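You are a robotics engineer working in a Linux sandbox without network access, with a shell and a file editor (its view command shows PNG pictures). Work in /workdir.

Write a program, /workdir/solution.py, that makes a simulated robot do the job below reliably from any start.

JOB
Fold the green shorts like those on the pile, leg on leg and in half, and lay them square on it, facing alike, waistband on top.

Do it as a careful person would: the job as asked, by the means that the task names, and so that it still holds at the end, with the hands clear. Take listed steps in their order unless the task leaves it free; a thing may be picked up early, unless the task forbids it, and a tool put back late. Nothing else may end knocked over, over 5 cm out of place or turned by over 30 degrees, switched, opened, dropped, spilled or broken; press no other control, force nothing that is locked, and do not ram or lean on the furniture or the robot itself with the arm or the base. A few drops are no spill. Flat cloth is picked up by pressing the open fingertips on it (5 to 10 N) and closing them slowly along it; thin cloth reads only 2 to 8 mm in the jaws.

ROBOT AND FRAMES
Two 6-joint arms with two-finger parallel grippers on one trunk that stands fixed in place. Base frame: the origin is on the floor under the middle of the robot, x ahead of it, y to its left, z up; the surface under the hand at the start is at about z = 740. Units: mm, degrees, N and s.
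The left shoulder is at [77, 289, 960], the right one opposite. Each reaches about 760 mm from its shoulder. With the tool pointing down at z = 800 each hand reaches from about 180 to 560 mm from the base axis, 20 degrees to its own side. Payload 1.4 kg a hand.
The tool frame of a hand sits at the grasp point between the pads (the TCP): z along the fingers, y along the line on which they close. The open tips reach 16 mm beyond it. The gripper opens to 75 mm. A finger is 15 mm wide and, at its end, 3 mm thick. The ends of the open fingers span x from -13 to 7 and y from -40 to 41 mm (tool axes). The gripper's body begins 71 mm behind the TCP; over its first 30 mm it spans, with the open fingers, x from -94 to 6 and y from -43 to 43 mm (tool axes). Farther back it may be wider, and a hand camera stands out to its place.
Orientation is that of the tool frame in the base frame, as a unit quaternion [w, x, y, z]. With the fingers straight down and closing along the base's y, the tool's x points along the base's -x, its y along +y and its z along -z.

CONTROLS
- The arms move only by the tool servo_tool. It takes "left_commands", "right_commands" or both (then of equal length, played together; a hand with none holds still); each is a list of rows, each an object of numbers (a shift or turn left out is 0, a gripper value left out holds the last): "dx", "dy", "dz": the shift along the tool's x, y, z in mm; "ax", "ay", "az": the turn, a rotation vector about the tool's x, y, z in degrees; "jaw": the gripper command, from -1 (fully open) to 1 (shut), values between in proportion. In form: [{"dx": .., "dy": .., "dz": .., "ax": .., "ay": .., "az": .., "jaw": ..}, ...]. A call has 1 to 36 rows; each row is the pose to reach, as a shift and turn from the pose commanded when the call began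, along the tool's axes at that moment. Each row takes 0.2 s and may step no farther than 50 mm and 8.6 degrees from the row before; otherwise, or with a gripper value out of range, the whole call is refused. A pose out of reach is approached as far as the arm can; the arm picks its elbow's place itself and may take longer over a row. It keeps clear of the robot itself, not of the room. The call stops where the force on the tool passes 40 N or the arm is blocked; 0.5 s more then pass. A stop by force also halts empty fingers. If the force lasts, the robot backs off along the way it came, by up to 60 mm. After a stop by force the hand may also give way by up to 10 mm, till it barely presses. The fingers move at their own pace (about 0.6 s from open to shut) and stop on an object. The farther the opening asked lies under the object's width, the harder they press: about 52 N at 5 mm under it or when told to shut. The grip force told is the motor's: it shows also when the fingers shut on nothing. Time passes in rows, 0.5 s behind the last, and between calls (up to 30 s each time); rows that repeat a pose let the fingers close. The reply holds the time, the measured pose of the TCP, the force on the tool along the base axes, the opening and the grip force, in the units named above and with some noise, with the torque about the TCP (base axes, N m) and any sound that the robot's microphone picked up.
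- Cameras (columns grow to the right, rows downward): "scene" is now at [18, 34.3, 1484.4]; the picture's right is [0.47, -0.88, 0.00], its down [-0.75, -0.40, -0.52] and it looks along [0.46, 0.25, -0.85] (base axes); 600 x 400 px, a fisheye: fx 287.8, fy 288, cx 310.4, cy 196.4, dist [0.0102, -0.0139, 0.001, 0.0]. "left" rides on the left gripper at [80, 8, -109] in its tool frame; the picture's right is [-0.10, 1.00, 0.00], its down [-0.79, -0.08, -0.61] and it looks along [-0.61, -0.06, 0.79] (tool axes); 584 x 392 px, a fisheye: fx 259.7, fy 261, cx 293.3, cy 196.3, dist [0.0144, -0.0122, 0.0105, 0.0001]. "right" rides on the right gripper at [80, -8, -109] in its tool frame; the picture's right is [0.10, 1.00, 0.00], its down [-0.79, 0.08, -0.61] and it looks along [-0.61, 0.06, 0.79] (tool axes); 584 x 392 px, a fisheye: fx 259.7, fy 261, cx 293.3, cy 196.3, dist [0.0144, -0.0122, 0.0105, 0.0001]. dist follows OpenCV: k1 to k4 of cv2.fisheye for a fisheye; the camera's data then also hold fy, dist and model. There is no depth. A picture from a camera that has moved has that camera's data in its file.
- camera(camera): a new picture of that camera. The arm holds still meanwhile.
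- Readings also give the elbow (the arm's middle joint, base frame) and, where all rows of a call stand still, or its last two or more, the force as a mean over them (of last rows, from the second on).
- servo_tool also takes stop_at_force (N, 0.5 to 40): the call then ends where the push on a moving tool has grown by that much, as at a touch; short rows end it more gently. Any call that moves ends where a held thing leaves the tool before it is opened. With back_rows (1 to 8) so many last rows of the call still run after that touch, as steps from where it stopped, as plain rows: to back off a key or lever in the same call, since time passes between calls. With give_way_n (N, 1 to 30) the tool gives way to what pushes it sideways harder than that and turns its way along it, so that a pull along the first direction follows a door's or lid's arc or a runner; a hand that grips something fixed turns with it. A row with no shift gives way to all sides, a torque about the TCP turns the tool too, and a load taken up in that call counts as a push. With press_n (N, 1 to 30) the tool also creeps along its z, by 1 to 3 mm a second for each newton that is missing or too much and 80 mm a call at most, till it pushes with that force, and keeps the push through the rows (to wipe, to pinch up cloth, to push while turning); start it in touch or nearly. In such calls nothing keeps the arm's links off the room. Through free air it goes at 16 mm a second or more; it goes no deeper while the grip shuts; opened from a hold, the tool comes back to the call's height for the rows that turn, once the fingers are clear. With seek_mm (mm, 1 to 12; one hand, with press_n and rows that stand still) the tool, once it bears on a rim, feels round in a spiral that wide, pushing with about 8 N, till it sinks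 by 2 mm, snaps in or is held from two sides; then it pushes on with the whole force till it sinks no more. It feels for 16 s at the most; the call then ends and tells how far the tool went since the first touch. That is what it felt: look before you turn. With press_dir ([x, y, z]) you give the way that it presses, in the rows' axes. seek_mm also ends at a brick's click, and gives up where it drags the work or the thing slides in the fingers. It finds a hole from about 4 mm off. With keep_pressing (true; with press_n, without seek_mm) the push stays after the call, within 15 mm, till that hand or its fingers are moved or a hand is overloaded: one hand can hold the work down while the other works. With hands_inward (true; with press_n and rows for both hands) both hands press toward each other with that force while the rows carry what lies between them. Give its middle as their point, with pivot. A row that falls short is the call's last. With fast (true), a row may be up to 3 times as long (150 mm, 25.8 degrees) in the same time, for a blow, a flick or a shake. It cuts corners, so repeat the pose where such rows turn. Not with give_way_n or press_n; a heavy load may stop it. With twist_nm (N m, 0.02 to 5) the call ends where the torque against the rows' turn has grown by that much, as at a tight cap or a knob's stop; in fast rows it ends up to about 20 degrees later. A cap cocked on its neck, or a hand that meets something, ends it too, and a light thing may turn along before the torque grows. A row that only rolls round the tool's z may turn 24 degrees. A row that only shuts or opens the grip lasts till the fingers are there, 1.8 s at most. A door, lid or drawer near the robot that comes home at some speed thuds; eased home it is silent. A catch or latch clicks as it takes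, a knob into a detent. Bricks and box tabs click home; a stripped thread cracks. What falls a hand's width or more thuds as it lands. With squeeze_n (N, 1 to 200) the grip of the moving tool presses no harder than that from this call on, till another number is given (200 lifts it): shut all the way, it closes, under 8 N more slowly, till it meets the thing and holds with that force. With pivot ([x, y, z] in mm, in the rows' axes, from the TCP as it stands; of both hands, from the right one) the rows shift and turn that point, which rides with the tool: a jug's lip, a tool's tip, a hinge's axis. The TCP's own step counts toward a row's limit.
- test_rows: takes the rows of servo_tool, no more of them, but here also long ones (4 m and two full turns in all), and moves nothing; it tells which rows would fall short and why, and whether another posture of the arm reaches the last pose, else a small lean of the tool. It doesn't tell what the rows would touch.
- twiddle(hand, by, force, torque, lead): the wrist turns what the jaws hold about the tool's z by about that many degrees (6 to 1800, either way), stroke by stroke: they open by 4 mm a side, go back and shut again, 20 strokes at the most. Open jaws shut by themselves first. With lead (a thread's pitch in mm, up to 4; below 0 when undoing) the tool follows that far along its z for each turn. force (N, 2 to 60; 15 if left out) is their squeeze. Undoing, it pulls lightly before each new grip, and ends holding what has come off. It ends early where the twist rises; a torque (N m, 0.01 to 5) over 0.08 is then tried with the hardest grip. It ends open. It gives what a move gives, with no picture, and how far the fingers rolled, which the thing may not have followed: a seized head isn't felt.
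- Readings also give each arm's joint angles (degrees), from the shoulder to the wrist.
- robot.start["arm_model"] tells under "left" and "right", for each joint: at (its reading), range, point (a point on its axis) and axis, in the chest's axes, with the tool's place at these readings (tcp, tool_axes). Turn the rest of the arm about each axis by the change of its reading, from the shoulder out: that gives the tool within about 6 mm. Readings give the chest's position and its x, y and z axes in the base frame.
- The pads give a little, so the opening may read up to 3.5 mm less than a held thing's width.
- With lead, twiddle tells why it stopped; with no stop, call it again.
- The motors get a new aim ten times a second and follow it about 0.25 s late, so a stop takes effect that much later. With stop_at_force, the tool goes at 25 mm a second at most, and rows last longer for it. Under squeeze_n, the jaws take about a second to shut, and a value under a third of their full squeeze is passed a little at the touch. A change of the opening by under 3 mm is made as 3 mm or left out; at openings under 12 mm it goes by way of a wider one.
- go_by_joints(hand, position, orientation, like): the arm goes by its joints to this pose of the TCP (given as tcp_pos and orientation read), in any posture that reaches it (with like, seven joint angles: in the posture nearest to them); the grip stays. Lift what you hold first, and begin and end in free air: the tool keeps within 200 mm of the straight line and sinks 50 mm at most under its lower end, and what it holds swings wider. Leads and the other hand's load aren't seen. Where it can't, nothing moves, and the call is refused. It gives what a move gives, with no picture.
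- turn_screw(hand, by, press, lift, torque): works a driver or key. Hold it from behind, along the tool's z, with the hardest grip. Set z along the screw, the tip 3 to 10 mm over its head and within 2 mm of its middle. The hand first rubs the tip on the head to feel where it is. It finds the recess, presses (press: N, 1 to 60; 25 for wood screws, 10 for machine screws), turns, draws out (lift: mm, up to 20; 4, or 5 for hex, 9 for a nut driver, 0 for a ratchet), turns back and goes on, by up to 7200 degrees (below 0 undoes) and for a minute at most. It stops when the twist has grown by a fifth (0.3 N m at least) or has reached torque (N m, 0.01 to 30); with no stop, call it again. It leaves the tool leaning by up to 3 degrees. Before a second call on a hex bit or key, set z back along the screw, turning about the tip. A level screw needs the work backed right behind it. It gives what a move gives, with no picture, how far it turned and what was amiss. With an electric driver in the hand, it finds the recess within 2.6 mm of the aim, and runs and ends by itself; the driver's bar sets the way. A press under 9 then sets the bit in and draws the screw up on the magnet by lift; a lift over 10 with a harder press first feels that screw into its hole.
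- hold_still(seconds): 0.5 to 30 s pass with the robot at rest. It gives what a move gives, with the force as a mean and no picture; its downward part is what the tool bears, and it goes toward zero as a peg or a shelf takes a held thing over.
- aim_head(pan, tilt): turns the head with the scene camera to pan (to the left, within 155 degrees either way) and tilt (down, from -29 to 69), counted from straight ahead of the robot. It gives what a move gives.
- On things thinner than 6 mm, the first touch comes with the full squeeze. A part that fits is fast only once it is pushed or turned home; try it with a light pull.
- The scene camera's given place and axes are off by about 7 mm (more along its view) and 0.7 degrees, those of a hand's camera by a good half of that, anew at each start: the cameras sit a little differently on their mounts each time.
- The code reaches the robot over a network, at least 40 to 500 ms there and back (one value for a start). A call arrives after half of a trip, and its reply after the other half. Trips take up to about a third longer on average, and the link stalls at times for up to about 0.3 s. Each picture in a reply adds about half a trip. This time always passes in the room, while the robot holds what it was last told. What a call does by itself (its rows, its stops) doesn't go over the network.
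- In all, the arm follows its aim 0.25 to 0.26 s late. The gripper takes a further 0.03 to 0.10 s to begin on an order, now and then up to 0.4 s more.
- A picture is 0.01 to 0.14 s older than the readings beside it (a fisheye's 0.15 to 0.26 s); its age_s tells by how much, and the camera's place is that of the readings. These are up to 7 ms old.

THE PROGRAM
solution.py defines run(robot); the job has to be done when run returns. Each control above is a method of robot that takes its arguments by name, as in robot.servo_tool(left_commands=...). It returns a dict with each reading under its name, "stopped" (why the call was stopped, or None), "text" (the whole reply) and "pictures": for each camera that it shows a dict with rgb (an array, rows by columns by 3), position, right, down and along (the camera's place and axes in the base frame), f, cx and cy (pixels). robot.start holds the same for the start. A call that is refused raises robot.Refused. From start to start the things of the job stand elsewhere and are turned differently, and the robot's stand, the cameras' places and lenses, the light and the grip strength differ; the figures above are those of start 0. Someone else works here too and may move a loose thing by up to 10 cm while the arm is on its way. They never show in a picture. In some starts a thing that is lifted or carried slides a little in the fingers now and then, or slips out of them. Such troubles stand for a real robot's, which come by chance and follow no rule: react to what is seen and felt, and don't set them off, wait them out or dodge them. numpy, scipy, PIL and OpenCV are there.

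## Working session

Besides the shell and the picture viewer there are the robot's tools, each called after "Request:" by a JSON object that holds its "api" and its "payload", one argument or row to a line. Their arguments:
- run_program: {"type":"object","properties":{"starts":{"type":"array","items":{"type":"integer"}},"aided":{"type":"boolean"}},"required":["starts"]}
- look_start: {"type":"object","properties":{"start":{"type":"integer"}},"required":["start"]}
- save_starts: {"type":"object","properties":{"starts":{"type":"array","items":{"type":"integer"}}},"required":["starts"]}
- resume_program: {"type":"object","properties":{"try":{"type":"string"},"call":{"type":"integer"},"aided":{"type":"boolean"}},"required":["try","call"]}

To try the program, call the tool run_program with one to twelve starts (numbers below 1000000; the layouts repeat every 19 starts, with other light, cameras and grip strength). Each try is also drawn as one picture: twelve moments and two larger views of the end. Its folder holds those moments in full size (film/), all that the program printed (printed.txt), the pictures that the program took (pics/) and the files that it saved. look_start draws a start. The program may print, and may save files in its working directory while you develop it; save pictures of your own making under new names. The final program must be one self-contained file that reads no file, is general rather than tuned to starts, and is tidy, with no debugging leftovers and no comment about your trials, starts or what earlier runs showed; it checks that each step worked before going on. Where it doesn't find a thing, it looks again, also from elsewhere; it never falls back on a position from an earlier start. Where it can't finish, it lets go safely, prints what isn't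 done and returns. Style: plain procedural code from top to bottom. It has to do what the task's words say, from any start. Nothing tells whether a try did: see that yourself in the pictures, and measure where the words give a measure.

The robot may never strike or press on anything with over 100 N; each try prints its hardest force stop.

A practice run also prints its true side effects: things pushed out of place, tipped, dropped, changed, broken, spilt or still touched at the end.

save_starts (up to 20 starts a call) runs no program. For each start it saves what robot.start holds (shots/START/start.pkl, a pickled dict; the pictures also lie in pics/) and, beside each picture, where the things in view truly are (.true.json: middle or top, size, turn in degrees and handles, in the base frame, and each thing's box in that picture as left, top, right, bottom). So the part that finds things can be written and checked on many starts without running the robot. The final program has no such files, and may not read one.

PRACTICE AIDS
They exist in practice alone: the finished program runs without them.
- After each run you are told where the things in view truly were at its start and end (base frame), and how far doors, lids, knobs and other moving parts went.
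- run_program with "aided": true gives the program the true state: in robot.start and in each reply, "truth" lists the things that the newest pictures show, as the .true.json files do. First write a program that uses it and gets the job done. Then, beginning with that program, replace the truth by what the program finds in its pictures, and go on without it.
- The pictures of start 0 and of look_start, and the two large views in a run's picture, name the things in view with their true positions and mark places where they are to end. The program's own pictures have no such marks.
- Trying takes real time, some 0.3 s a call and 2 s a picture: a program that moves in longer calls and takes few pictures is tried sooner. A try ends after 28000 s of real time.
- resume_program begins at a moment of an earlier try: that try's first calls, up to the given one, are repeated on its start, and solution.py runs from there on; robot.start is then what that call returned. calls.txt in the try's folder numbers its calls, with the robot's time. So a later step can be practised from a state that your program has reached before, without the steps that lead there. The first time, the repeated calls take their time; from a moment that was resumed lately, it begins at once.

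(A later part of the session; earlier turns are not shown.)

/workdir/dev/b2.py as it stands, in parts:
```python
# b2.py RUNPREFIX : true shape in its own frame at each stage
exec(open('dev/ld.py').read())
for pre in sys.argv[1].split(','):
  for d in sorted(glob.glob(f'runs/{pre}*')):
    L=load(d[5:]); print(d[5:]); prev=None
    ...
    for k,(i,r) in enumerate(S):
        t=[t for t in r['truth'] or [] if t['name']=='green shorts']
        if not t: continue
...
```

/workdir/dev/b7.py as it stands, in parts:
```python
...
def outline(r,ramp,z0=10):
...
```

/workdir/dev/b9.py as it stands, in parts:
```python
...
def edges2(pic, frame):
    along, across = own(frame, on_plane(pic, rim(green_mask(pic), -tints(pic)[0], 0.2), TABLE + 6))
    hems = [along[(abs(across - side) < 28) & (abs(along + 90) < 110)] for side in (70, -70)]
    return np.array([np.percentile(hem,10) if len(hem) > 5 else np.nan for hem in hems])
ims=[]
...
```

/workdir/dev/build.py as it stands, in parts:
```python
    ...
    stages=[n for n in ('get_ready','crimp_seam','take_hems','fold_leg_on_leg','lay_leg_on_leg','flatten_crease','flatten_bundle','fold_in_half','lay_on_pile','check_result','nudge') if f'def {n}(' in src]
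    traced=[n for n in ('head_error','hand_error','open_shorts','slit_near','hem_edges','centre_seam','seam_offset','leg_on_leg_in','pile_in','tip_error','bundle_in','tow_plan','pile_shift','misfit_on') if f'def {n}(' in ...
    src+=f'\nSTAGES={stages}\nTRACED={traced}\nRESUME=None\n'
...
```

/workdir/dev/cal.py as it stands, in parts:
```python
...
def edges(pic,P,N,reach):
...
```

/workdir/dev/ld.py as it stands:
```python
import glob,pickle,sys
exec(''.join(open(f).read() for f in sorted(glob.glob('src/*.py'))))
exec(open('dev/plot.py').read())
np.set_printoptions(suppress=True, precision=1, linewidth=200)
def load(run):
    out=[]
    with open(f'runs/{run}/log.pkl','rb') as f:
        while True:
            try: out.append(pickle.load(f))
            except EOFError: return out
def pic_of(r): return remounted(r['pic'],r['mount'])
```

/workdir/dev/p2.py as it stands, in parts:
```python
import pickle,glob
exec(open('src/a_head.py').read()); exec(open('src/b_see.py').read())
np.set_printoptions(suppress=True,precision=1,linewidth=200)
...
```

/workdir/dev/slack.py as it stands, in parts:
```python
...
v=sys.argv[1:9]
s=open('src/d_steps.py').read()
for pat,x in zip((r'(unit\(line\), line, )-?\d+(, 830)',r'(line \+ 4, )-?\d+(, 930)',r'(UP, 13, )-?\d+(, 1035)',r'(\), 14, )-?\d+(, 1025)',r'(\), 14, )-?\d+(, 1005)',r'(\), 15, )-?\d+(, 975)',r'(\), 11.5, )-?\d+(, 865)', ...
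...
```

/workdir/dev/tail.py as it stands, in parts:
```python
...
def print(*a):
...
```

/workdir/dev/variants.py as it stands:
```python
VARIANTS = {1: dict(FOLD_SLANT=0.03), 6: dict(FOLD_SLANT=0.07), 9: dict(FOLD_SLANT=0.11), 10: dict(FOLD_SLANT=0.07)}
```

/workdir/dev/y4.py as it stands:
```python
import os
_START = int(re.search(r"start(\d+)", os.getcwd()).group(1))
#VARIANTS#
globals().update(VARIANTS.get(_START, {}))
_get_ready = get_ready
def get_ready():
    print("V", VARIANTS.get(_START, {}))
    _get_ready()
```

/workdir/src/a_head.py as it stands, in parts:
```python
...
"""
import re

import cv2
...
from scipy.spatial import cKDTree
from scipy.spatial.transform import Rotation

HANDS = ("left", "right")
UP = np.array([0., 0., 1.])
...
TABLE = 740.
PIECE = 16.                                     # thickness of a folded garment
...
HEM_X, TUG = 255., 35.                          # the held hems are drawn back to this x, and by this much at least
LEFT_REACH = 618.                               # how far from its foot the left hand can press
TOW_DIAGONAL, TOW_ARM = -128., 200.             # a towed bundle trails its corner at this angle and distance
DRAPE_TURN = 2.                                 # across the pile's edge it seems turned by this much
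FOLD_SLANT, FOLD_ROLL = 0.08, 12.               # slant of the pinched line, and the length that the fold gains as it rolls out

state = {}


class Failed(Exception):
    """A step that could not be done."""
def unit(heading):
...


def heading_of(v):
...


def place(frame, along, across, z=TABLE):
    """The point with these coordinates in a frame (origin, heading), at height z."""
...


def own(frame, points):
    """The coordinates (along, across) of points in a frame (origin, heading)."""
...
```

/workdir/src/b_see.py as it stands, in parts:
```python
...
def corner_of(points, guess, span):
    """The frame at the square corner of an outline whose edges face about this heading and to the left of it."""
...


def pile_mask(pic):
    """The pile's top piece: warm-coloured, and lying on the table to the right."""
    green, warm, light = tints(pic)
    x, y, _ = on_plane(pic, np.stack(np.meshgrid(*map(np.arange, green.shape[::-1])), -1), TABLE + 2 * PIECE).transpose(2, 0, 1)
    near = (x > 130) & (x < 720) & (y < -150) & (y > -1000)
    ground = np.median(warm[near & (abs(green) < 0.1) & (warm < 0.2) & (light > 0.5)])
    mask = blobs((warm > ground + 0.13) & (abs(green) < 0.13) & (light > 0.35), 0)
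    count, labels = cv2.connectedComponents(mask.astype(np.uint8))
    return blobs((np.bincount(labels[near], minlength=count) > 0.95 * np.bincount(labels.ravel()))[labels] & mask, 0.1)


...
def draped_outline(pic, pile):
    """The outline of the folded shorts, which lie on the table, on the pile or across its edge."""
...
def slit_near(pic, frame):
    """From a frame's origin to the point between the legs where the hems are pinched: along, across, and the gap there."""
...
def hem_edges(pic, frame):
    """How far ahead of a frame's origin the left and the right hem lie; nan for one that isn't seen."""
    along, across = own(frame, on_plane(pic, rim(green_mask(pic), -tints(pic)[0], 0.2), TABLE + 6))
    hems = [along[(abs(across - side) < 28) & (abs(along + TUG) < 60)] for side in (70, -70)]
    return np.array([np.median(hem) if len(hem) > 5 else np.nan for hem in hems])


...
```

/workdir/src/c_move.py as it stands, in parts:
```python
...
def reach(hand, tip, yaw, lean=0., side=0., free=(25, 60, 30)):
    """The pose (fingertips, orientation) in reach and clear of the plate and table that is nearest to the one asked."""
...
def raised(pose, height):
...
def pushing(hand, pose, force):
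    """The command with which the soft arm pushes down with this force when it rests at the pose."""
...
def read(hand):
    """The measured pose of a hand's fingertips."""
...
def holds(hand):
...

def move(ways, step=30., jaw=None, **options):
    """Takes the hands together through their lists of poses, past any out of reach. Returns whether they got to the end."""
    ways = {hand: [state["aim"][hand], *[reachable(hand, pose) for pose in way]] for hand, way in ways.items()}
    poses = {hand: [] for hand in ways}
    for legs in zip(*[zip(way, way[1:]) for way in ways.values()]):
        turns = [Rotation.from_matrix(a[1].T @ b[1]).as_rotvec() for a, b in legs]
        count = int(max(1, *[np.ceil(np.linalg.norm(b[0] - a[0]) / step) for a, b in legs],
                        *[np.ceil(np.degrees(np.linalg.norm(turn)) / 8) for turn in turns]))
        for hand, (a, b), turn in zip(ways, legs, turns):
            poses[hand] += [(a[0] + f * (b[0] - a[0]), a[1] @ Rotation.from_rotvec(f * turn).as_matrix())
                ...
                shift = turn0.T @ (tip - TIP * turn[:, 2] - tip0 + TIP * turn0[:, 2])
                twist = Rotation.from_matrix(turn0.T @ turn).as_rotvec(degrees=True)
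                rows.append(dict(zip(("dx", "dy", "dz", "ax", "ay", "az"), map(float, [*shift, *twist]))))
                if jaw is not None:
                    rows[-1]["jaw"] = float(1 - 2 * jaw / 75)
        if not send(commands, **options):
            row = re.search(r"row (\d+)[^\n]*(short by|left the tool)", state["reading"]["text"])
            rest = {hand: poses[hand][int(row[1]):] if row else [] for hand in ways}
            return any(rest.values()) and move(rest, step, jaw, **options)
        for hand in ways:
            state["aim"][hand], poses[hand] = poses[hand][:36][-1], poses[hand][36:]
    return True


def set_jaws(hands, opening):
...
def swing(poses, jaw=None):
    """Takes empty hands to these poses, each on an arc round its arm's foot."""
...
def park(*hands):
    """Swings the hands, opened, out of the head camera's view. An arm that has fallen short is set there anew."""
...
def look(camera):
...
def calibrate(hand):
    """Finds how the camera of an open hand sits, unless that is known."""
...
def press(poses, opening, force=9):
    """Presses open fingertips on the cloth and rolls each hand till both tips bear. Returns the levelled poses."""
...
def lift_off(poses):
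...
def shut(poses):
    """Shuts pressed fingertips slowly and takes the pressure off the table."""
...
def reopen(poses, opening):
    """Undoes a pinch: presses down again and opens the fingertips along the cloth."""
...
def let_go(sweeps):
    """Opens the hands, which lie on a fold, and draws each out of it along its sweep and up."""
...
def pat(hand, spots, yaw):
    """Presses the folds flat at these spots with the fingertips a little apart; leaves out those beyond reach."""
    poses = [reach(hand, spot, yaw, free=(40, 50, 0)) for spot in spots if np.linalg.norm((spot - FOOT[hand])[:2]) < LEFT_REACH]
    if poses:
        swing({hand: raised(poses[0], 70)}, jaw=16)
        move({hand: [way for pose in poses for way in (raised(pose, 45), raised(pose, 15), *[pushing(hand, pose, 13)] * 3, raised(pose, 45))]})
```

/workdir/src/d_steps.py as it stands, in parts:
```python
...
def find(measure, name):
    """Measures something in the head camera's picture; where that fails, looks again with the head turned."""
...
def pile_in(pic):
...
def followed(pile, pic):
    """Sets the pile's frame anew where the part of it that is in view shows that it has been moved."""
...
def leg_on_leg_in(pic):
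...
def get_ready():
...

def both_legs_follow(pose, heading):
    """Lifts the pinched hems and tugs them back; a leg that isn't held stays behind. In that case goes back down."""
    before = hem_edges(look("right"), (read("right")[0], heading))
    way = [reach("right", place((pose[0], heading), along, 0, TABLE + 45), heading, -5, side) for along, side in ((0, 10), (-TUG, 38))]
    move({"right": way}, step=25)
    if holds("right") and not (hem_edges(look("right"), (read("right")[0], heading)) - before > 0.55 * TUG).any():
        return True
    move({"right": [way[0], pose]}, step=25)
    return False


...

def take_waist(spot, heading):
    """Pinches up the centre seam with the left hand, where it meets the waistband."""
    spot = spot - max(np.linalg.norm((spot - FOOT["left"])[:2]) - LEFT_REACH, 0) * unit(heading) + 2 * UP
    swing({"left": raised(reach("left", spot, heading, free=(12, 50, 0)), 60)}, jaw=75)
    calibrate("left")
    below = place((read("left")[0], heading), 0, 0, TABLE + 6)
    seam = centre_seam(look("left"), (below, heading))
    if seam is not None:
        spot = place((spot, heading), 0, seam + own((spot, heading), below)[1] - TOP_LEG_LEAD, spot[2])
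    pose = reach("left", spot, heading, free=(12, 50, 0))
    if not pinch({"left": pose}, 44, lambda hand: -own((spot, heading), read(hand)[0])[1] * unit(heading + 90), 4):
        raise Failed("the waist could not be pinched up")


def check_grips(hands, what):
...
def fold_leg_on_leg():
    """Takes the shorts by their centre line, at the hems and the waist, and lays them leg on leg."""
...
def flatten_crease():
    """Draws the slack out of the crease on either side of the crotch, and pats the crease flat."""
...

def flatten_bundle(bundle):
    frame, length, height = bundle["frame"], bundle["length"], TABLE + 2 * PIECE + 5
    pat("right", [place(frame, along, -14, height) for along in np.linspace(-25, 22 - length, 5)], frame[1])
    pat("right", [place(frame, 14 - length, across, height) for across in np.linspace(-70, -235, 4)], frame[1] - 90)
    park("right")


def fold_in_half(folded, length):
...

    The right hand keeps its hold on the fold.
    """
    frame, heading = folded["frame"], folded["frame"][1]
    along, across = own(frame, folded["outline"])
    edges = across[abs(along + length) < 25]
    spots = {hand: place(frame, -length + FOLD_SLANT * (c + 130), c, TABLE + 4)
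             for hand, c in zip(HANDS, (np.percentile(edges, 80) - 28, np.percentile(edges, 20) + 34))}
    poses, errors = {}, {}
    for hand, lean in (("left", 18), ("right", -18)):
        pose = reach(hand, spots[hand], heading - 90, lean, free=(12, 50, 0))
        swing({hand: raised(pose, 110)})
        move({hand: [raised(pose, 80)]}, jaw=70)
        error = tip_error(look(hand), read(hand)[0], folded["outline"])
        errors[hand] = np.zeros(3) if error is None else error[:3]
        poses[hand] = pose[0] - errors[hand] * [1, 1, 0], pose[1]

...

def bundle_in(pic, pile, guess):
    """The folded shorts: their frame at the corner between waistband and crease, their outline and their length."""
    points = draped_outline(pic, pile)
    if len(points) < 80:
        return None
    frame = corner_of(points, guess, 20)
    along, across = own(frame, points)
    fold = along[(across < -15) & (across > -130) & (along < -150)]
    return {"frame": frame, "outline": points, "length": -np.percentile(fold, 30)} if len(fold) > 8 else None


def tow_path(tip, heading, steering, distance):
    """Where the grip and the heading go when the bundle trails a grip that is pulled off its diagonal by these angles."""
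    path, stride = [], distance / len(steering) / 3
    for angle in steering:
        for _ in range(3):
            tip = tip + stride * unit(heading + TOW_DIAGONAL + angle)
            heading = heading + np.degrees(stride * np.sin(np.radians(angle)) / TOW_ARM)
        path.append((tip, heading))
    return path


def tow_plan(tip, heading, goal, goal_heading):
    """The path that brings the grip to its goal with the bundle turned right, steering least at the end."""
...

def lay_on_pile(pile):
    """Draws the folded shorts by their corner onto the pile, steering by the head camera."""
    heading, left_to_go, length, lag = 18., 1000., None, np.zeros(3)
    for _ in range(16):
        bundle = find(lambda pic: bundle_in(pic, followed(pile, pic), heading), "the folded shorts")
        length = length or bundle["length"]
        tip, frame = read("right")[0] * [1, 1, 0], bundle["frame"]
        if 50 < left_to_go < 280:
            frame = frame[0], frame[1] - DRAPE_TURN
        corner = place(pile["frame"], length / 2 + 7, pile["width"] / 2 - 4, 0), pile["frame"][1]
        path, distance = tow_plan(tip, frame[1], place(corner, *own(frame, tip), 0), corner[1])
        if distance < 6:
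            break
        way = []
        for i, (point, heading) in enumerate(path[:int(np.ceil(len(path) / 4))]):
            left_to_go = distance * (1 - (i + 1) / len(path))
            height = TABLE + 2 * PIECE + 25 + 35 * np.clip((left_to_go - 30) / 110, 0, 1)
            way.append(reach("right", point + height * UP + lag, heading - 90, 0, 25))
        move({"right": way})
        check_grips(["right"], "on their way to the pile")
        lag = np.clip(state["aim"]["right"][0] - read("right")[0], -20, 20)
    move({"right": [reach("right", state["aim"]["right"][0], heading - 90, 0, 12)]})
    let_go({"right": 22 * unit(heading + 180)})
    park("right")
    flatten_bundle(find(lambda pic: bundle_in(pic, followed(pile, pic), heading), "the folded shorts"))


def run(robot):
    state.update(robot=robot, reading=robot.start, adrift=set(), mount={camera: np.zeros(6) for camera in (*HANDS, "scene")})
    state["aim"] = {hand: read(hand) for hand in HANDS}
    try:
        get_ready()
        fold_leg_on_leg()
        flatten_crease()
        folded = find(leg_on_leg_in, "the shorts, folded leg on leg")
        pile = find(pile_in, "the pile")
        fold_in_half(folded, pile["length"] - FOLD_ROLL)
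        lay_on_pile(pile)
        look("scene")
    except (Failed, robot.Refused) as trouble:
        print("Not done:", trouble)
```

View /workdir/dev/a.png

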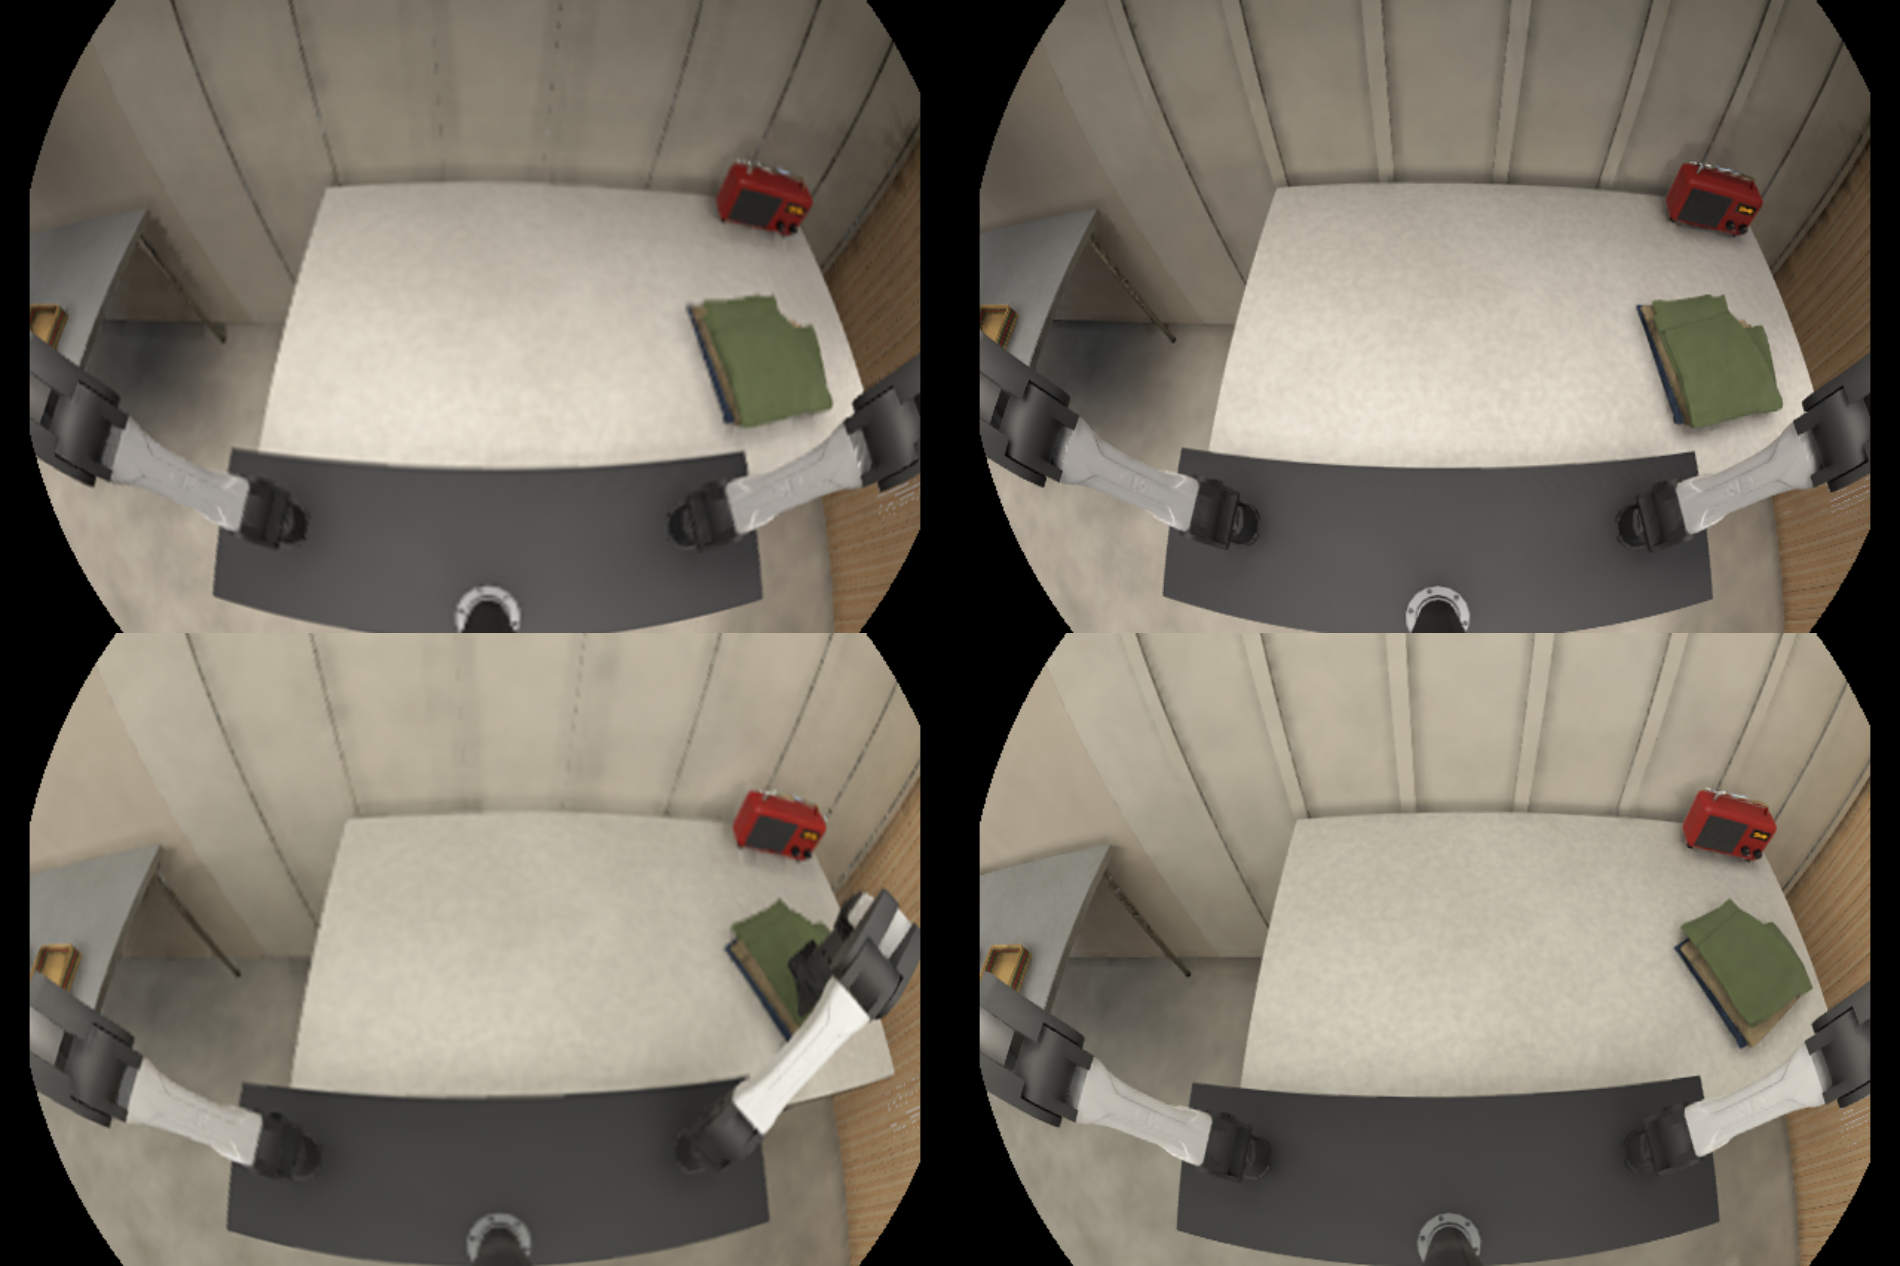

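```bash
cd /workdir && cp -r src /tmp/src_084 && python3 - <<'EOF'
import re
def sub(f,a,b):
    s=open(f).read(); assert s.count(a)==1,(f,a,s.count(a)); open(f,'w').write(s.replace(a,b))
A,B,C,D='src/a_head.py','src/b_see.py','src/c_move.py','src/d_steps.py'
sub(A,"from scipy.spatial.transform import Rotation\n","from scipy.spatial.transform import Rotation\nfrom scipy.stats import theilslopes\n")
s=open(A).read()
i,j=s.index("TOW_DIAGONAL"),s.index("\nstate = {}")
s=s[:i]+'''FOLD_ROLL, FOLD_SHRINK = 18., 6.                # the second fold gains this much length as it rolls out, and loses this much width
FOLD_INSET = {"left": 28., "right": 46.}        # how far inside the edges it is pinched
TOW_DIAGONAL, TOW_ARM = -129., 200.             # a towed bundle trails its corner at this angle and distance
TOW_STRETCH = np.array([-13., -11.])            # how far the grip moves from the opposite corner as it is lowered
TOW_SKEW = 2.3                                  # the waistband and crease are turned this much against the bundle as a whole
'''+s[j:]
open(A,'w').write(s)

sub(B,'''    hems = [along[(abs(across - side) < 28) & (abs(along + TUG) < 60)] for side in (70, -70)]
    return np.array([np.median(hem) if len(hem) > 5 else np.nan for hem in hems])''','''    hems = [along[(abs(across - side) < 28) & (abs(along + 90) < 110)] for side in (70, -70)]
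    return np.array([np.percentile(hem, 10) if len(hem) > 5 else np.nan for hem in hems])''')
sub(B,'''def pile_mask(pic):''','''def waist_corner(points, frame):
    """A corner's frame, turned halfway to the run of the waistband and set on the outline's outer edges, or None."""
    along, across = own(frame, points)
    waist, crease = (along > -35) & (across < -25) & (across > -170), (across > -35) & (along > -235)
    if min(waist.sum(), crease.sum()) < 8:
        return None
    frame = frame[0], frame[1] - np.degrees(np.arctan(theilslopes(along[waist], across[waist])[0])) / 2
    along, across = own(frame, points)
    return place(frame, np.median(along[waist]), np.percentile(across[crease], 80), 0), frame[1]


def pile_mask(pic):''')

sub(C,"def move(ways, step=30., jaw=None, **options):","def move(ways, step=30., jaw=None, skips=8, **options):")
sub(C,"past any out of reach. Returns","past a few out of reach. Returns")
sub(C,"return any(rest.values()) and move(rest, step, jaw, **options)","return skips > 0 and any(rest.values()) and move(rest, step, jaw, skips - 1, **options)")
sub(C,'''        move({hand: [way for pose in poses for way in (raised(pose, 45), raised(pose, 15), *[pushing(hand, pose, 13)] * 3, raised(pose, 45))]})''',
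'''        move({hand: [way for pose in poses
                     for way in (raised(pose, 45), raised(pose, 15), pose, *[pushing(hand, pose, 13)] * 2, raised(pose, 45))]})''')

s=open(D).read()
def between(a,b,new):
    global s
    i,j=s.index(a),s.index(b); s=s[:i]+new+s[j:]
between("def both_legs_follow","def take_waist",'''def both_legs_follow(tip, heading):
    """Lifts the pinched hems and tugs them back; a leg that isn't held stays behind."""
    before = hem_edges(look("right"), (read("right")[0], heading))
    move({"right": [reach("right", place((tip, heading), along, 0, TABLE + 45), heading, -5, side)
                    for along, side in ((0, 10), (-TUG, 38))]}, step=25)
    return holds("right") and not (hem_edges(look("right"), (read("right")[0], heading)) - before > 0.65 * TUG).any()


def take_hems(shorts):
    """Draws the legs together with the right hand's fingertips and pinches up both at their inner edges. Returns whether it did."""
    heading = shorts["frame"][1]

    def pose_at(point, along=0, across=0):
        return reach("right", place((point, heading), along, across, TABLE + 2), heading, free=(12, 50, 0))

    pose = pose_at(shorts["hem"])
    swing({"right": raised(pose, 70)}, jaw=75)
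    calibrate("right")
    slit = slit_near(look("right"), (shorts["hem"] + 6 * UP, heading))
    if slit is None or np.hypot(*slit[:2]) > 32 or abs(slit[2] - shorts["gap"]) > 15:
        return False
    for _ in range(9):
        pose = press({"right": pose}, 75)["right"]
        slit = slit_near(look("right"), (read("right")[0], heading))
        if slit is None:
            break
        along, across, gap = slit
        if gap < 8 and abs(across) < 3 and abs(along) < 12:
            shut({"right": pose})
            if state["reading"]["right_width"] > 3:
                if both_legs_follow(pose[0], heading):
                    return True
                pose = pose_at(pose[0], -TUG)
            reopen({"right": pose}, 75)
        elif gap >= 8 and abs(across) + gap / 2 < 34 and abs(along) < 20:
            set_jaws(["right"], 75 - min(gap - 3, 56))
        lift_off({"right": pose})
        tip, turn = pose_at(pose[0], along if abs(along) > 6 else 0, across)
        pose = tip, pose[1] if tip[0] > 285 else turn
    lift_off({"right": pose})
    return False


''')
between("def flatten_bundle","    poses, errors = {}, {}",'''def fold_line(folded, pile):
    """The frame at the middle of the fold that gives the pile's size; a slant of the fold swings the hems outward."""
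    frame = waist_corner(folded["outline"], folded["frame"]) or folded["frame"]
    along, across = own(frame, folded["outline"])
    width = -np.percentile(across[along < -380], 1)
    slant = np.clip((pile["width"] + FOLD_SHRINK - width) / 330 + 0.07, 0.02, 0.07)
    return place(frame, FOLD_ROLL - pile["length"], -130), frame[1] - np.degrees(slant)


def fold_in_half(pile):
    """Lifts the shorts along the fold line and lays them down toward the robot, waistband on top.

    The right hand keeps its hold on the fold.
    """
    folded = find(leg_on_leg_in, "the shorts, folded leg on leg")
    if not (430 < folded["length"] < 520 and 265 < folded["width"] < 350):
        raise Failed("the shorts do not lie leg on leg")
    frame = fold_line(folded, pile)
    heading, (along, across) = frame[1], own(frame, folded["outline"])
    right_edge, left_edge = np.percentile(across[abs(along) < 25], [20, 80])
    spots = {"left": place(frame, 0, left_edge - FOLD_INSET["left"], TABLE + 4),
             "right": place(frame, 0, right_edge + FOLD_INSET["right"], TABLE + 4)}
''')
between("def bundle_in","def tow_path",'''def bundle_in(pic, pile, guess):
    """The folded shorts: their frame at the corner between waistband and crease, and their outline."""
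    points = draped_outline(pic, followed(pile, pic))
    frame = waist_corner(points, corner_of(points, guess, 20)) if len(points) > 80 else None
    return frame and {"frame": frame, "outline": points}


''')
i=s.index("def lay_on_pile")
s=s[:i]+'''def lay_on_pile(pile):
    """Draws the folded shorts by their corner onto the pile, steering by the head camera.

    While they hang across the pile's edge only their heading is taken from the pictures.
    """
    heading, left_to_go, lag = 18., 1000., np.zeros(3)
    for _ in range(18):
        corner, seen = find(lambda pic: bundle_in(pic, pile, heading), "the folded shorts")["frame"]
        tip = read("right")[0] * [1, 1, 0]
        heading += (seen - heading) * (1 if left_to_go > 190 else 0.6)
        if left_to_go > 190:
            grip = own((corner, heading), tip) + TOW_STRETCH
        elif left_to_go < 5:
            grip = own((corner, heading), tip)
        goal = place(pile["frame"], pile["length"] / 2 + 2, pile["width"] / 2, 0), pile["frame"][1] + TOW_SKEW
        path, distance = tow_plan(tip, heading, place(goal, *grip, 0), goal[1])
        if distance < 6 and left_to_go < 5:
            break
        way = []
        for i, (point, heading) in enumerate(path[:int(np.ceil(len(path) / 4))]):
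            left_to_go = distance * (1 - (i + 1) / len(path))
            high = np.clip((left_to_go - 30) / 110, 0, 1)
            way.append(reach("right", point + (TABLE + 2 * PIECE + 25 + 35 * high) * UP + lag, heading - 90, 0, 14 + 11 * high))
        move({"right": way})
        check_grips(["right"], "on their way to the pile")
        lag = np.clip(state["aim"]["right"][0] - read("right")[0], -20, 20)
    let_go({"right": 22 * unit(heading + 180)})
    park("right")


def flatten_bundle(pile):
    """Pats the crease and the fold flat."""
    bundle = find(lambda pic: bundle_in(pic, pile, pile["frame"][1]), "the folded shorts")
    frame, height = bundle["frame"], TABLE + 2 * PIECE + 5
    along, across = own(frame, bundle["outline"])

    def fold(at):
        return along[abs(across - at) < 30].min(initial=0) + 14

    pat("right", [place(frame, at, -17, height) for at in np.linspace(-25, fold(-40) + 8, 5)], frame[1])
    pat("right", [place(frame, fold(at), at, height) for at in np.linspace(-70, -235, 4)], frame[1] - 90)
    park("right")


def check_result(pile):
    """Measures the folded shorts against the pile."""
    along, across = own(pile["frame"], find(lambda pic: bundle_in(pic, pile, pile["frame"][1]), "the folded shorts")["outline"])
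    beyond = np.array([np.percentile(sign * values, 99) - pile[size] / 2
                       for values, size in ((along, "length"), (across, "width")) for sign in (1, -1)])
    if max(*abs(beyond), *abs(beyond[::2] + beyond[1::2])) > 25:
        raise Failed(f"the shorts are not square on the pile: their edges lie {beyond.round()} mm beyond it (far, near, left, right)")


def set_down():
    """Lowers what the hands still hold, lets go and takes them clear."""
    hands = [hand for hand in HANDS if state["reading"][hand + "_width"] < 25]
    move({hand: [raised(state["aim"][hand], min(0, TABLE + 2 * PIECE + 25 - state["aim"][hand][0][2]))] for hand in hands if holds(hand)})
    set_jaws(hands, 50)
    move({hand: [raised(state["aim"][hand], 70)] for hand in hands})
    park(*HANDS)


def run(robot):
    state.update(robot=robot, reading=robot.start, adrift=set(), mount={camera: np.zeros(6) for camera in (*HANDS, "scene")})
    state["aim"] = {hand: read(hand) for hand in HANDS}
    try:
        get_ready()
        fold_leg_on_leg()
        flatten_crease()
        pile = find(pile_in, "the pile")
        fold_in_half(pile)
        lay_on_pile(pile)
        flatten_bundle(pile)
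        check_result(pile)
        print("Done: the shorts lie folded on the pile.")
    except (Failed, robot.Refused) as trouble:
        print("Not done:", trouble)
        with contextlib.suppress(Failed, robot.Refused):
            set_down()
'''
open(D,'w').write(s)
sub(A,"import re\n","import contextlib\nimport re\n")
EOF
sed -i "s/'tow_plan','pile_shift'/'tow_plan','fold_line','pile_shift'/" dev/build.py
cat > dev/c1.py <<'EOF'
exec(open('dev/ld.py').read())
for f in sorted(glob.glob('runs/08[3-9]*/log.pkl')):
    d=f[5:-8]; L=[r for r in load(d) if r['cam']=='scene' and r['stage'] not in ('lay_on_pile','flatten_bundle','check_result')]
    r=L[-1]; t=[t for t in r['truth'] or [] if t['name']=='green shorts'][0]; Q=np.array([*t['own_corners'],t['neck']],float)
    S=leg_on_leg_in(pic_of(r)); P=pile_in(pic_of(r)); F=waist_corner(S['outline'],S['frame']); a,c=own(F,S['outline']); fl=fold_line(S,P)
    tw=heading_of(Q[4]-Q[2])-90
    print(d,'W',round(S['width']),round(-np.percentile(c[a<-380],1)),'pile',round(P['length']),round(P['width']),'frame-true %.1f'%(F[1]-tw),'slant %.3f true slant %.3f'%(np.radians(F[1]-fl[1]),np.radians(tw-fl[1])),'neck,corner from fold',np.round(own(fl,Q[[4,2]])[0]),'hem',np.round(own(fl,Q[:2])[1]-own(fl,Q[4])[1]))
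EOF
python3 dev/c1.py
cat > dev/c2.py <<'EOF'
exec(open('dev/b7.py').read().split('bins=')[0])
S=[]
for d,rows in D.items():
    H=[r for r in rows if r['held']]
    for r in H:
        P=outline(r,(0,60)); r['F']=waist_corner(P,corner_of(P,r['tw']+3,20)); r['g']=np.array(own(r['F'],r['tip']))
        r['togo']=np.linalg.norm((r['tip']-H[-1]['tip'])[:2])
    mid=[r for r in H if r['togo']>190][-1]; end=H[-1]
    S.append(np.array(own((end['F'][0],end['tw']+1),end['tip']))-mid['g']); print(d,round(mid['togo']),mid['g'].round(),S[-1].round(),round(mid['tw']-mid['fr'][1]))
print(np.mean(S,0),np.std(S,0))
EOF
python3 dev/c2.py
```

```text
083_start13 W 317 313 pile 270 304 frame-true -3.2 slant 0.060 true slant 0.116 neck,corner from fold [249. 270.] hem [-299. -328.]
083_start2 W 319 316 pile 271 301 frame-true -1.8 slant 0.044 true slant 0.076 neck,corner from fold [251. 266.] hem [-304. -332.]
083_start40 W 310 308 pile 273 303 frame-true -1.0 slant 0.070 true slant 0.088 neck,corner from fold [245. 262.] hem [-320. -334.]
083_start51 W 316 315 pile 268 300 frame-true -0.5 slant 0.041 true slant 0.050 neck,corner from fold [251. 260.] hem [-316. -331.]
084_start1 W 303 308 pile 269 299 frame-true 1.8 slant 0.060 true slant 0.030 neck,corner from fold [253. 259.] hem [-321. -326.]
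084_start10 W 561 564 pile 273 301 frame-true 1.9 slant 0.020 true slant -0.013 neck,corner from fold [273. 270.] hem [ 302. -322.]
084_start6 W 318 309 pile 269 301 frame-true 1.1 slant 0.063 true slant 0.044 neck,corner from fold [250. 258.] hem [-297. -319.]
084_start9 W 313 310 pile 272 300 frame-true -1.2 slant 0.060 true slant 0.081 neck,corner from fold [248. 263.] hem [-319. -331.]
043_start1 239 [-240. -249.] [-17. -16.] 13
043_start13 211 [-234. -249.] [-30. -13.] 8
043_start2 210 [-254. -254.] [-22. -14.] 5
043_start8 203 [-251. -234.] [-14. -23.] 8
045_start1 247 [-241. -235.] [-19. -22.] 14
048_start1 229 [-251. -240.] [-16. -19.] 13
051_start1 222 [-243. -238.] [-13. -21.] 13
052_start1 242 [-246. -241.] [-17. -26.] 9
052_start13 192 [-232. -228.] [-27. -12.] 7
052_start2 230 [-269. -250.] [ -7. -25.] 15
084_start1 235 [-243. -238.] [ -7. -33.] 7
084_start6 231 [-248. -254.] [ -8. -22.] 12
084_start9 227 [-268. -243.] [-23. -10.] 4
[-16.8 -19.7] [7.1 6.3]
```

```bash
cd /workdir && python3 - <<'EOF'
def sub(f,a,b):
    s=open(f).read(); assert s.count(a)==1,(f,a,s.count(a)); open(f,'w').write(s.replace(a,b))
sub('src/a_head.py',"18., 6.  ","18., 29. ")
sub('src/a_head.py',"[-13., -11.]","[-12., -15.]")
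sub('src/d_steps.py',"/ 330 + 0.07,","/ 330,")
EOF
cat >> dev/y4.py <<'EOF'
_check_result = check_result
def check_result(pile):
    try:
        _check_result(pile)
    finally:
        h = pile["frame"][1]
        swing({"right": reach("right", place(pile["frame"], 40, 215, 850), h - 90, 35)})
        look("right")
        park("right")
EOF
echo 'VARIANTS = {}' > dev/variants.py; python3 dev/build.py y4
```

```text
(no output)
```

Request:
{"api": "run_program", "payload": {
  "starts": [10,6,9,3],
  "aided": true
}}

```text
start 10: the program ran to its end; ended at 293 s after 148 calls; force stops 0; side effects: none; picture: runs/085_start10/film.png
truly, at the start (base frame, mm): green shorts middle [490.0, -35.0, 743.0], its own corners (two of the hem, then the upper outer ends) [[199.0, 234.0, 746.0], [313.0, -390.0, 746.0], [763.0, -187.0, 747.0], [692.0, 199.0, 751.0]], the middle of its top edge [728.0, 8.0, 742.0], 100% lying open
truly, at the end (base frame, mm): green shorts middle [439.0, -651.0, 780.0], its own corners (two of the hem, then the upper outer ends) [[579.0, -758.0, 784.0], [549.0, -777.0, 768.0], [596.0, -658.0, 754.0], [528.0, -616.0, 774.0]], the middle of its top edge [528.0, -485.0, 744.0], 31% lying open; folded beige shorts middle [423.0, -669.0, 764.0], turned -65.0 degrees; folded blue shorts middle [405.0, -656.0, 748.0], turned -67.0 degrees
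truly, parts that move: radio volume knob turns from 0 (shut) to 270 (open) degrees: 0 at the start, 0 to 0 on the way, 0 at the end; radio tuning knob turns from 0 (shut) to 270 (open) degrees: 0 at the start, 0 to 0 on the way, 0 at the end
Not done: the shorts are not square on the pile: their edges lie [ 29. -27.  -1.  -3.] mm beyond it (far, near, left, right)

start 6: the program ran to its end; ended at 322 s after 154 calls; force stops 0; side effects: none; picture: runs/085_start6/film.png
truly, at the start (base frame, mm): green shorts middle [460.0, 23.0, 743.0], its own corners (two of the hem, then the upper outer ends) [[205.0, 326.0, 746.0], [240.0, -307.0, 746.0], [712.0, -162.0, 747.0], [690.0, 230.0, 751.0]], the middle of its top edge [702.0, 36.0, 742.0], 100% lying open; folded beige shorts middle [395.0, -586.0, 764.0], turned -104.0 degrees; folded blue shorts middle [394.0, -575.0, 748.0], turned -107.0 degrees
truly, at the end (base frame, mm): green shorts middle [397.0, -578.0, 781.0], its own corners (two of the hem, then the upper outer ends) [[449.0, -760.0, 776.0], [422.0, -763.0, 765.0], [519.0, -676.0, 778.0], [536.0, -643.0, 772.0]], the middle of its top edge [565.0, -488.0, 791.0], 32% lying open; folded beige shorts middle [395.0, -586.0, 764.0], turned -104.0 degrees; folded blue shorts middle [394.0, -575.0, 748.0], turned -107.0 degrees
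truly, parts that move: radio volume knob turns from 0 (shut) to 270 (open) degrees: 0 at the start, 0 to 0 on the way, 0 at the end; radio tuning knob turns from 0 (shut) to 270 (open) degrees: 0 at the start, 0 to 0 on the way, 0 at the end
Done: the shorts lie folded on the pile.

start 9: the program ran to its end; ended at 280 s after 152 calls; force stops 0; side effects: none; picture: runs/085_start9/film.png
truly, at the start (base frame, mm): green shorts middle [459.0, -46.0, 743.0], its own corners (two of the hem, then the upper outer ends) [[257.0, 295.0, 746.0], [188.0, -335.0, 746.0], [678.0, -269.0, 747.0], [720.0, 122.0, 751.0]], the middle of its top edge [700.0, -72.0, 742.0], 100% lying open
truly, at the end (base frame, mm): green shorts middle [410.0, -717.0, 781.0], its own corners (two of the hem, then the upper outer ends) [[555.0, -821.0, 742.0], [529.0, -837.0, 762.0], [566.0, -705.0, 797.0], [561.0, -698.0, 766.0]], the middle of its top edge [482.0, -537.0, 779.0], 31% lying open; folded beige shorts middle [405.0, -728.0, 764.0], turned -64.0 degrees; folded blue shorts middle [387.0, -715.0, 748.0], turned -67.0 degrees
truly, parts that move: radio volume knob turns from 0 (shut) to 270 (open) degrees: 0 at the start, 0 to 0 on the way, 0 at the end; radio tuning knob turns from 0 (shut) to 270 (open) degrees: 0 at the start, 0 to 0 on the way, 0 at the end
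Done: the shorts lie folded on the pile.

start 3: the program ran to its end; ended at 275 s after 148 calls; force stops 0; side effects: none; picture: runs/085_start3/film.png
truly, at the start (base frame, mm): green shorts middle [488.0, 39.0, 743.0], its own corners (two of the hem, then the upper outer ends) [[299.0, 387.0, 747.0], [207.0, -240.0, 747.0], [698.0, -192.0, 747.0], [755.0, 197.0, 751.0]], the middle of its top edge [727.0, 4.0, 742.0], 100% lying open
truly, at the end (base frame, mm): green shorts middle [432.0, -617.0, 780.0], its own corners (two of the hem, then the upper outer ends) [[561.0, -733.0, 766.0], [533.0, -738.0, 753.0], [594.0, -647.0, 785.0], [576.0, -645.0, 749.0]], the middle of its top edge [555.0, -464.0, 770.0], 31% lying open; folded beige shorts middle [420.0, -612.0, 764.0], turned -77.0 degrees; folded blue shorts middle [414.0, -606.0, 748.0], turned -79.0 degrees
truly, parts that move: radio volume knob turns from 0 (shut) to 270 (open) degrees: 0 at the start, 0 to 0 on the way, 0 at the end; radio tuning knob turns from 0 (shut) to 270 (open) degrees: 0 at the start, 0 to 0 on the way, 0 at the end
Not done: the shorts are not square on the pile: their edges lie [ 32. -11. -26.  48.] mm beyond it (far, near, left, right)
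```

```bash
cd /workdir; python3 dev/fin.py 085 4; python3 dev/b2.py 085 | cut -c1-200
```

```text
085_start10 mid (22,10) hems (104,-147) (69,-151) waist (161,-63) (118,4) (173,122) fold (-83,146) (-99,-134) L 272 W 297 seen a -108..163 c -147..154 top 803.0
085_start3 mid (11,-8) hems (110,-150) (82,-148) waist (162,-73) (145,-67) (165,114) fold (-124,107) (-107,-150) L 289 W 264 seen a -124..161 c -167..129 top 805.0
085_start6 mid (0,8) hems (94,-156) (69,-165) waist (142,-57) (151,-21) (141,136) fold (-127,-138) (94,-156) L 278 W 309 seen a -128..147 c -150..153 top 798.0
085_start9 mid (9,8) hems (94,-149) (64,-152) waist (155,-50) (153,-41) (153,138) fold (-103,131) (-114,-128) L 268 W 290 seen a -117..156 c -150..154 top 806.0
085_start10
  #14 flatten_c h   6.3 hems (-494,-261, 2) (-478,-282,18) waist (   0,-182, 4) ( -53,-107, 1) neck z 6.0 box (-460,   6, 3) (-478,-282,18) (   0,-182, 4) (   0,   0, 6) top 768.0
  #15 flatten_c h   1.9 hems (-481,-276, 2) (-465,-296,20) waist (  -0,-182, 6) ( -54,-113, 1) neck z 6.0 box (-465,  -9, 3) (-465,-296,20) (  -0,-182, 6) (   0,   0, 6) top 769.0
  #16 flatten_c h   2.8 hems (-485,-272, 1) (-469,-292,19) waist (  -0,-183, 6) ( -54,-115, 1) neck z 3.0 box (-464,  -4, 3) (-469,-292,19) (  -0,-183, 6) (   0,   0, 3) top 768.0
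  #20 lay_on_pi h  15.8 hems ( -63,-291,12) (-113,-310, 1) waist (   0,-187,24) ( -43,-132, 1) neck z 6.0 box (-251,   2,34) (-238,-283,18) ( -66,-296, 2) (   0,   0, 6) top 811.0
  #30 flatten_b h  20.3 hems ( -45,-274,44) ( -80,-282,28) waist (  -0,-188,30) ( -44,-123,34) neck z 29.0 box (-254,  -2,70) (-265,-264,61) ( -45,-274,44) (   0,   0,29) top 814.0
  #31 check_res h  21.5 hems ( -52,-273,44) ( -87,-279,28) waist (  -0,-186,14) ( -48,-122,34) neck z 4.0 box (-257,   8,49) (-255,-272,43) ( -52,-273,44) (   0,   0, 4) top 803.0
085_start3
  #16 flatten_c h  10.7 hems (-496,-252, 3) (-487,-274,21) waist (   0,-193,22) ( -13,-185, 5) neck z 8.0 box (-456,  13, 4) (-487,-274,21) (   0,-193,22) (   0,   0, 8) top 764.0
  #17 flatten_c h   5.2 hems (-482,-278, 3) (-471,-293,22) waist (  -0,-189,24) ( -12,-185, 6) neck z 6.0 box (-463,  -9, 3) (-471,-293,22) (  -0,-189,24) (   0,   0, 6) top 768.0
  #18 flatten_c h   8.0 hems (-489,-263, 3) (-479,-278,22) waist (   0,-188,28) ( -12,-186, 6) neck z 4.0 box (-455,   4, 3) (-479,-278,22) (   0,-188,28) (   0,   0, 4) top 769.0
  #22 lay_on_pi h  12.3 hems ( -57,-282,14) (-103,-300, 2) waist (  -0,-178,38) (  -4,-184, 6) neck z 5.0 box (-268,  -5,32) (-243,-289,20) ( -57,-282,14) (   0,   0, 5) top 811.0
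  #35 flatten_b h  12.0 hems ( -51,-263,25) ( -79,-262,12) waist (   0,-188,40) ( -19,-180, 9) neck z 30.0 box (-278,  -9,36) (-266,-269,54) ( -51,-263,25) (   0,   0,30) top 810.0
  #36 check_res h  12.0 hems ( -50,-264,26) ( -79,-263,13) waist (   0,-187,45) ( -17,-181, 9) neck z 30.0 box (-289, -12,36) (-268,-268,50) ( -50,-264,26) (   0,   0,30) top 805.0
085_start6
  #14 flatten_c h   9.3 hems (-494,-255, 3) (-485,-272, 2) waist (  -0,-193,14) ( -15,-175, 2) neck z 6.0 box (-455,   9, 2) (-485,-272, 2) (  -0,-193,14) (   0,   0, 6) top 761.0
  #15 flatten_c h   2.7 hems (-481,-281, 3) (-472,-297, 3) waist (  -0,-190,17) ( -15,-175, 2) neck z 5.0 box (-467, -14, 2) (-472,-297, 3) (  -0,-190,17) (   0,   0, 5) top 760.0
  #16 flatten_c h   5.4 hems (-489,-270, 2) (-480,-287, 3) waist (   0,-192,17) ( -16,-180, 3) neck z 3.0 box (-461,  -5, 3) (-480,-287, 3) (   0,-192,17) (   0,   0, 3) top 760.0
  #20 lay_on_pi h  19.0 hems ( -60,-300,12) (-112,-319, 2) waist (   0,-190,25) (   3,-163, 3) neck z 21.0 box (-261,  -8,23) (-247,-288,26) ( -60,-300,12) (  -1,   3,11) top 807.0
  #32 flatten_b h -13.4 hems ( -53,-288,35) ( -79,-296,24) waist (  -0,-190,36) (   7,-152,26) neck z 59.0 box (-271,-267,55) ( -53,-288,35) (   0,   7,51) (-260,  -0,58) top 814.0
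  #33 check_res h -13.7 hems ( -48,-292,36) ( -74,-301,25) waist (  -0,-194,38) (   9,-157,32) neck z 51.0 box (-270,-273,44) ( -48,-292,36) (   0,   7,44) (-262,  -1,41) top 798.0
085_start9
  #16 flatten_c h   7.7 hems (-497,-264, 2) (-481,-279, 5) waist (  -0,-187,22) ( -14,-181, 3) neck z 6.0 box (-463,  11,12) (-481,-279, 5) (  -0,-187,22) (   0,   0, 6) top 771.0
  #17 flatten_c h   1.9 hems (-479,-288, 2) (-462,-301, 5) waist (  -0,-184,23) ( -13,-180, 4) neck z 6.0 box (-470, -11, 9) (-462,-301, 5) (  -0,-184,23) (   0,   0, 6) top 770.0
  #18 flatten_c h   4.0 hems (-485,-277, 2) (-469,-291, 5) waist (  -0,-185,24) ( -14,-182, 4) neck z 3.0 box (-465,  -0, 8) (-469,-291, 5) (  -0,-185,24) (   0,   0, 3) top 770.0
  #22 lay_on_pi h  19.6 hems ( -50,-301, 6) (-107,-309, 1) waist (   0,-185,35) (   3,-176, 6) neck z 15.0 box (-246,  -3,30) (-251,-277,26) ( -50,-301, 6) (   0,   0,15) top 807.0
  #32 flatten_b h  25.9 hems ( -60,-284, 2) ( -91,-287,22) waist (  -0,-190,53) (  -1,-176,23) neck z 43.0 box (-254,  -3,54) (-269,-265,54) ( -60,-284, 2) (   0,   0,43) top 809.0
  #33 check_res h  26.6 hems ( -62,-287, 2) ( -92,-289,22) waist (   0,-188,57) (  -1,-179,26) neck z 39.0 box (-256,  -4,52) (-269,-263,53) ( -62,-287, 2) (   0,   0,39) top 806.0
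```

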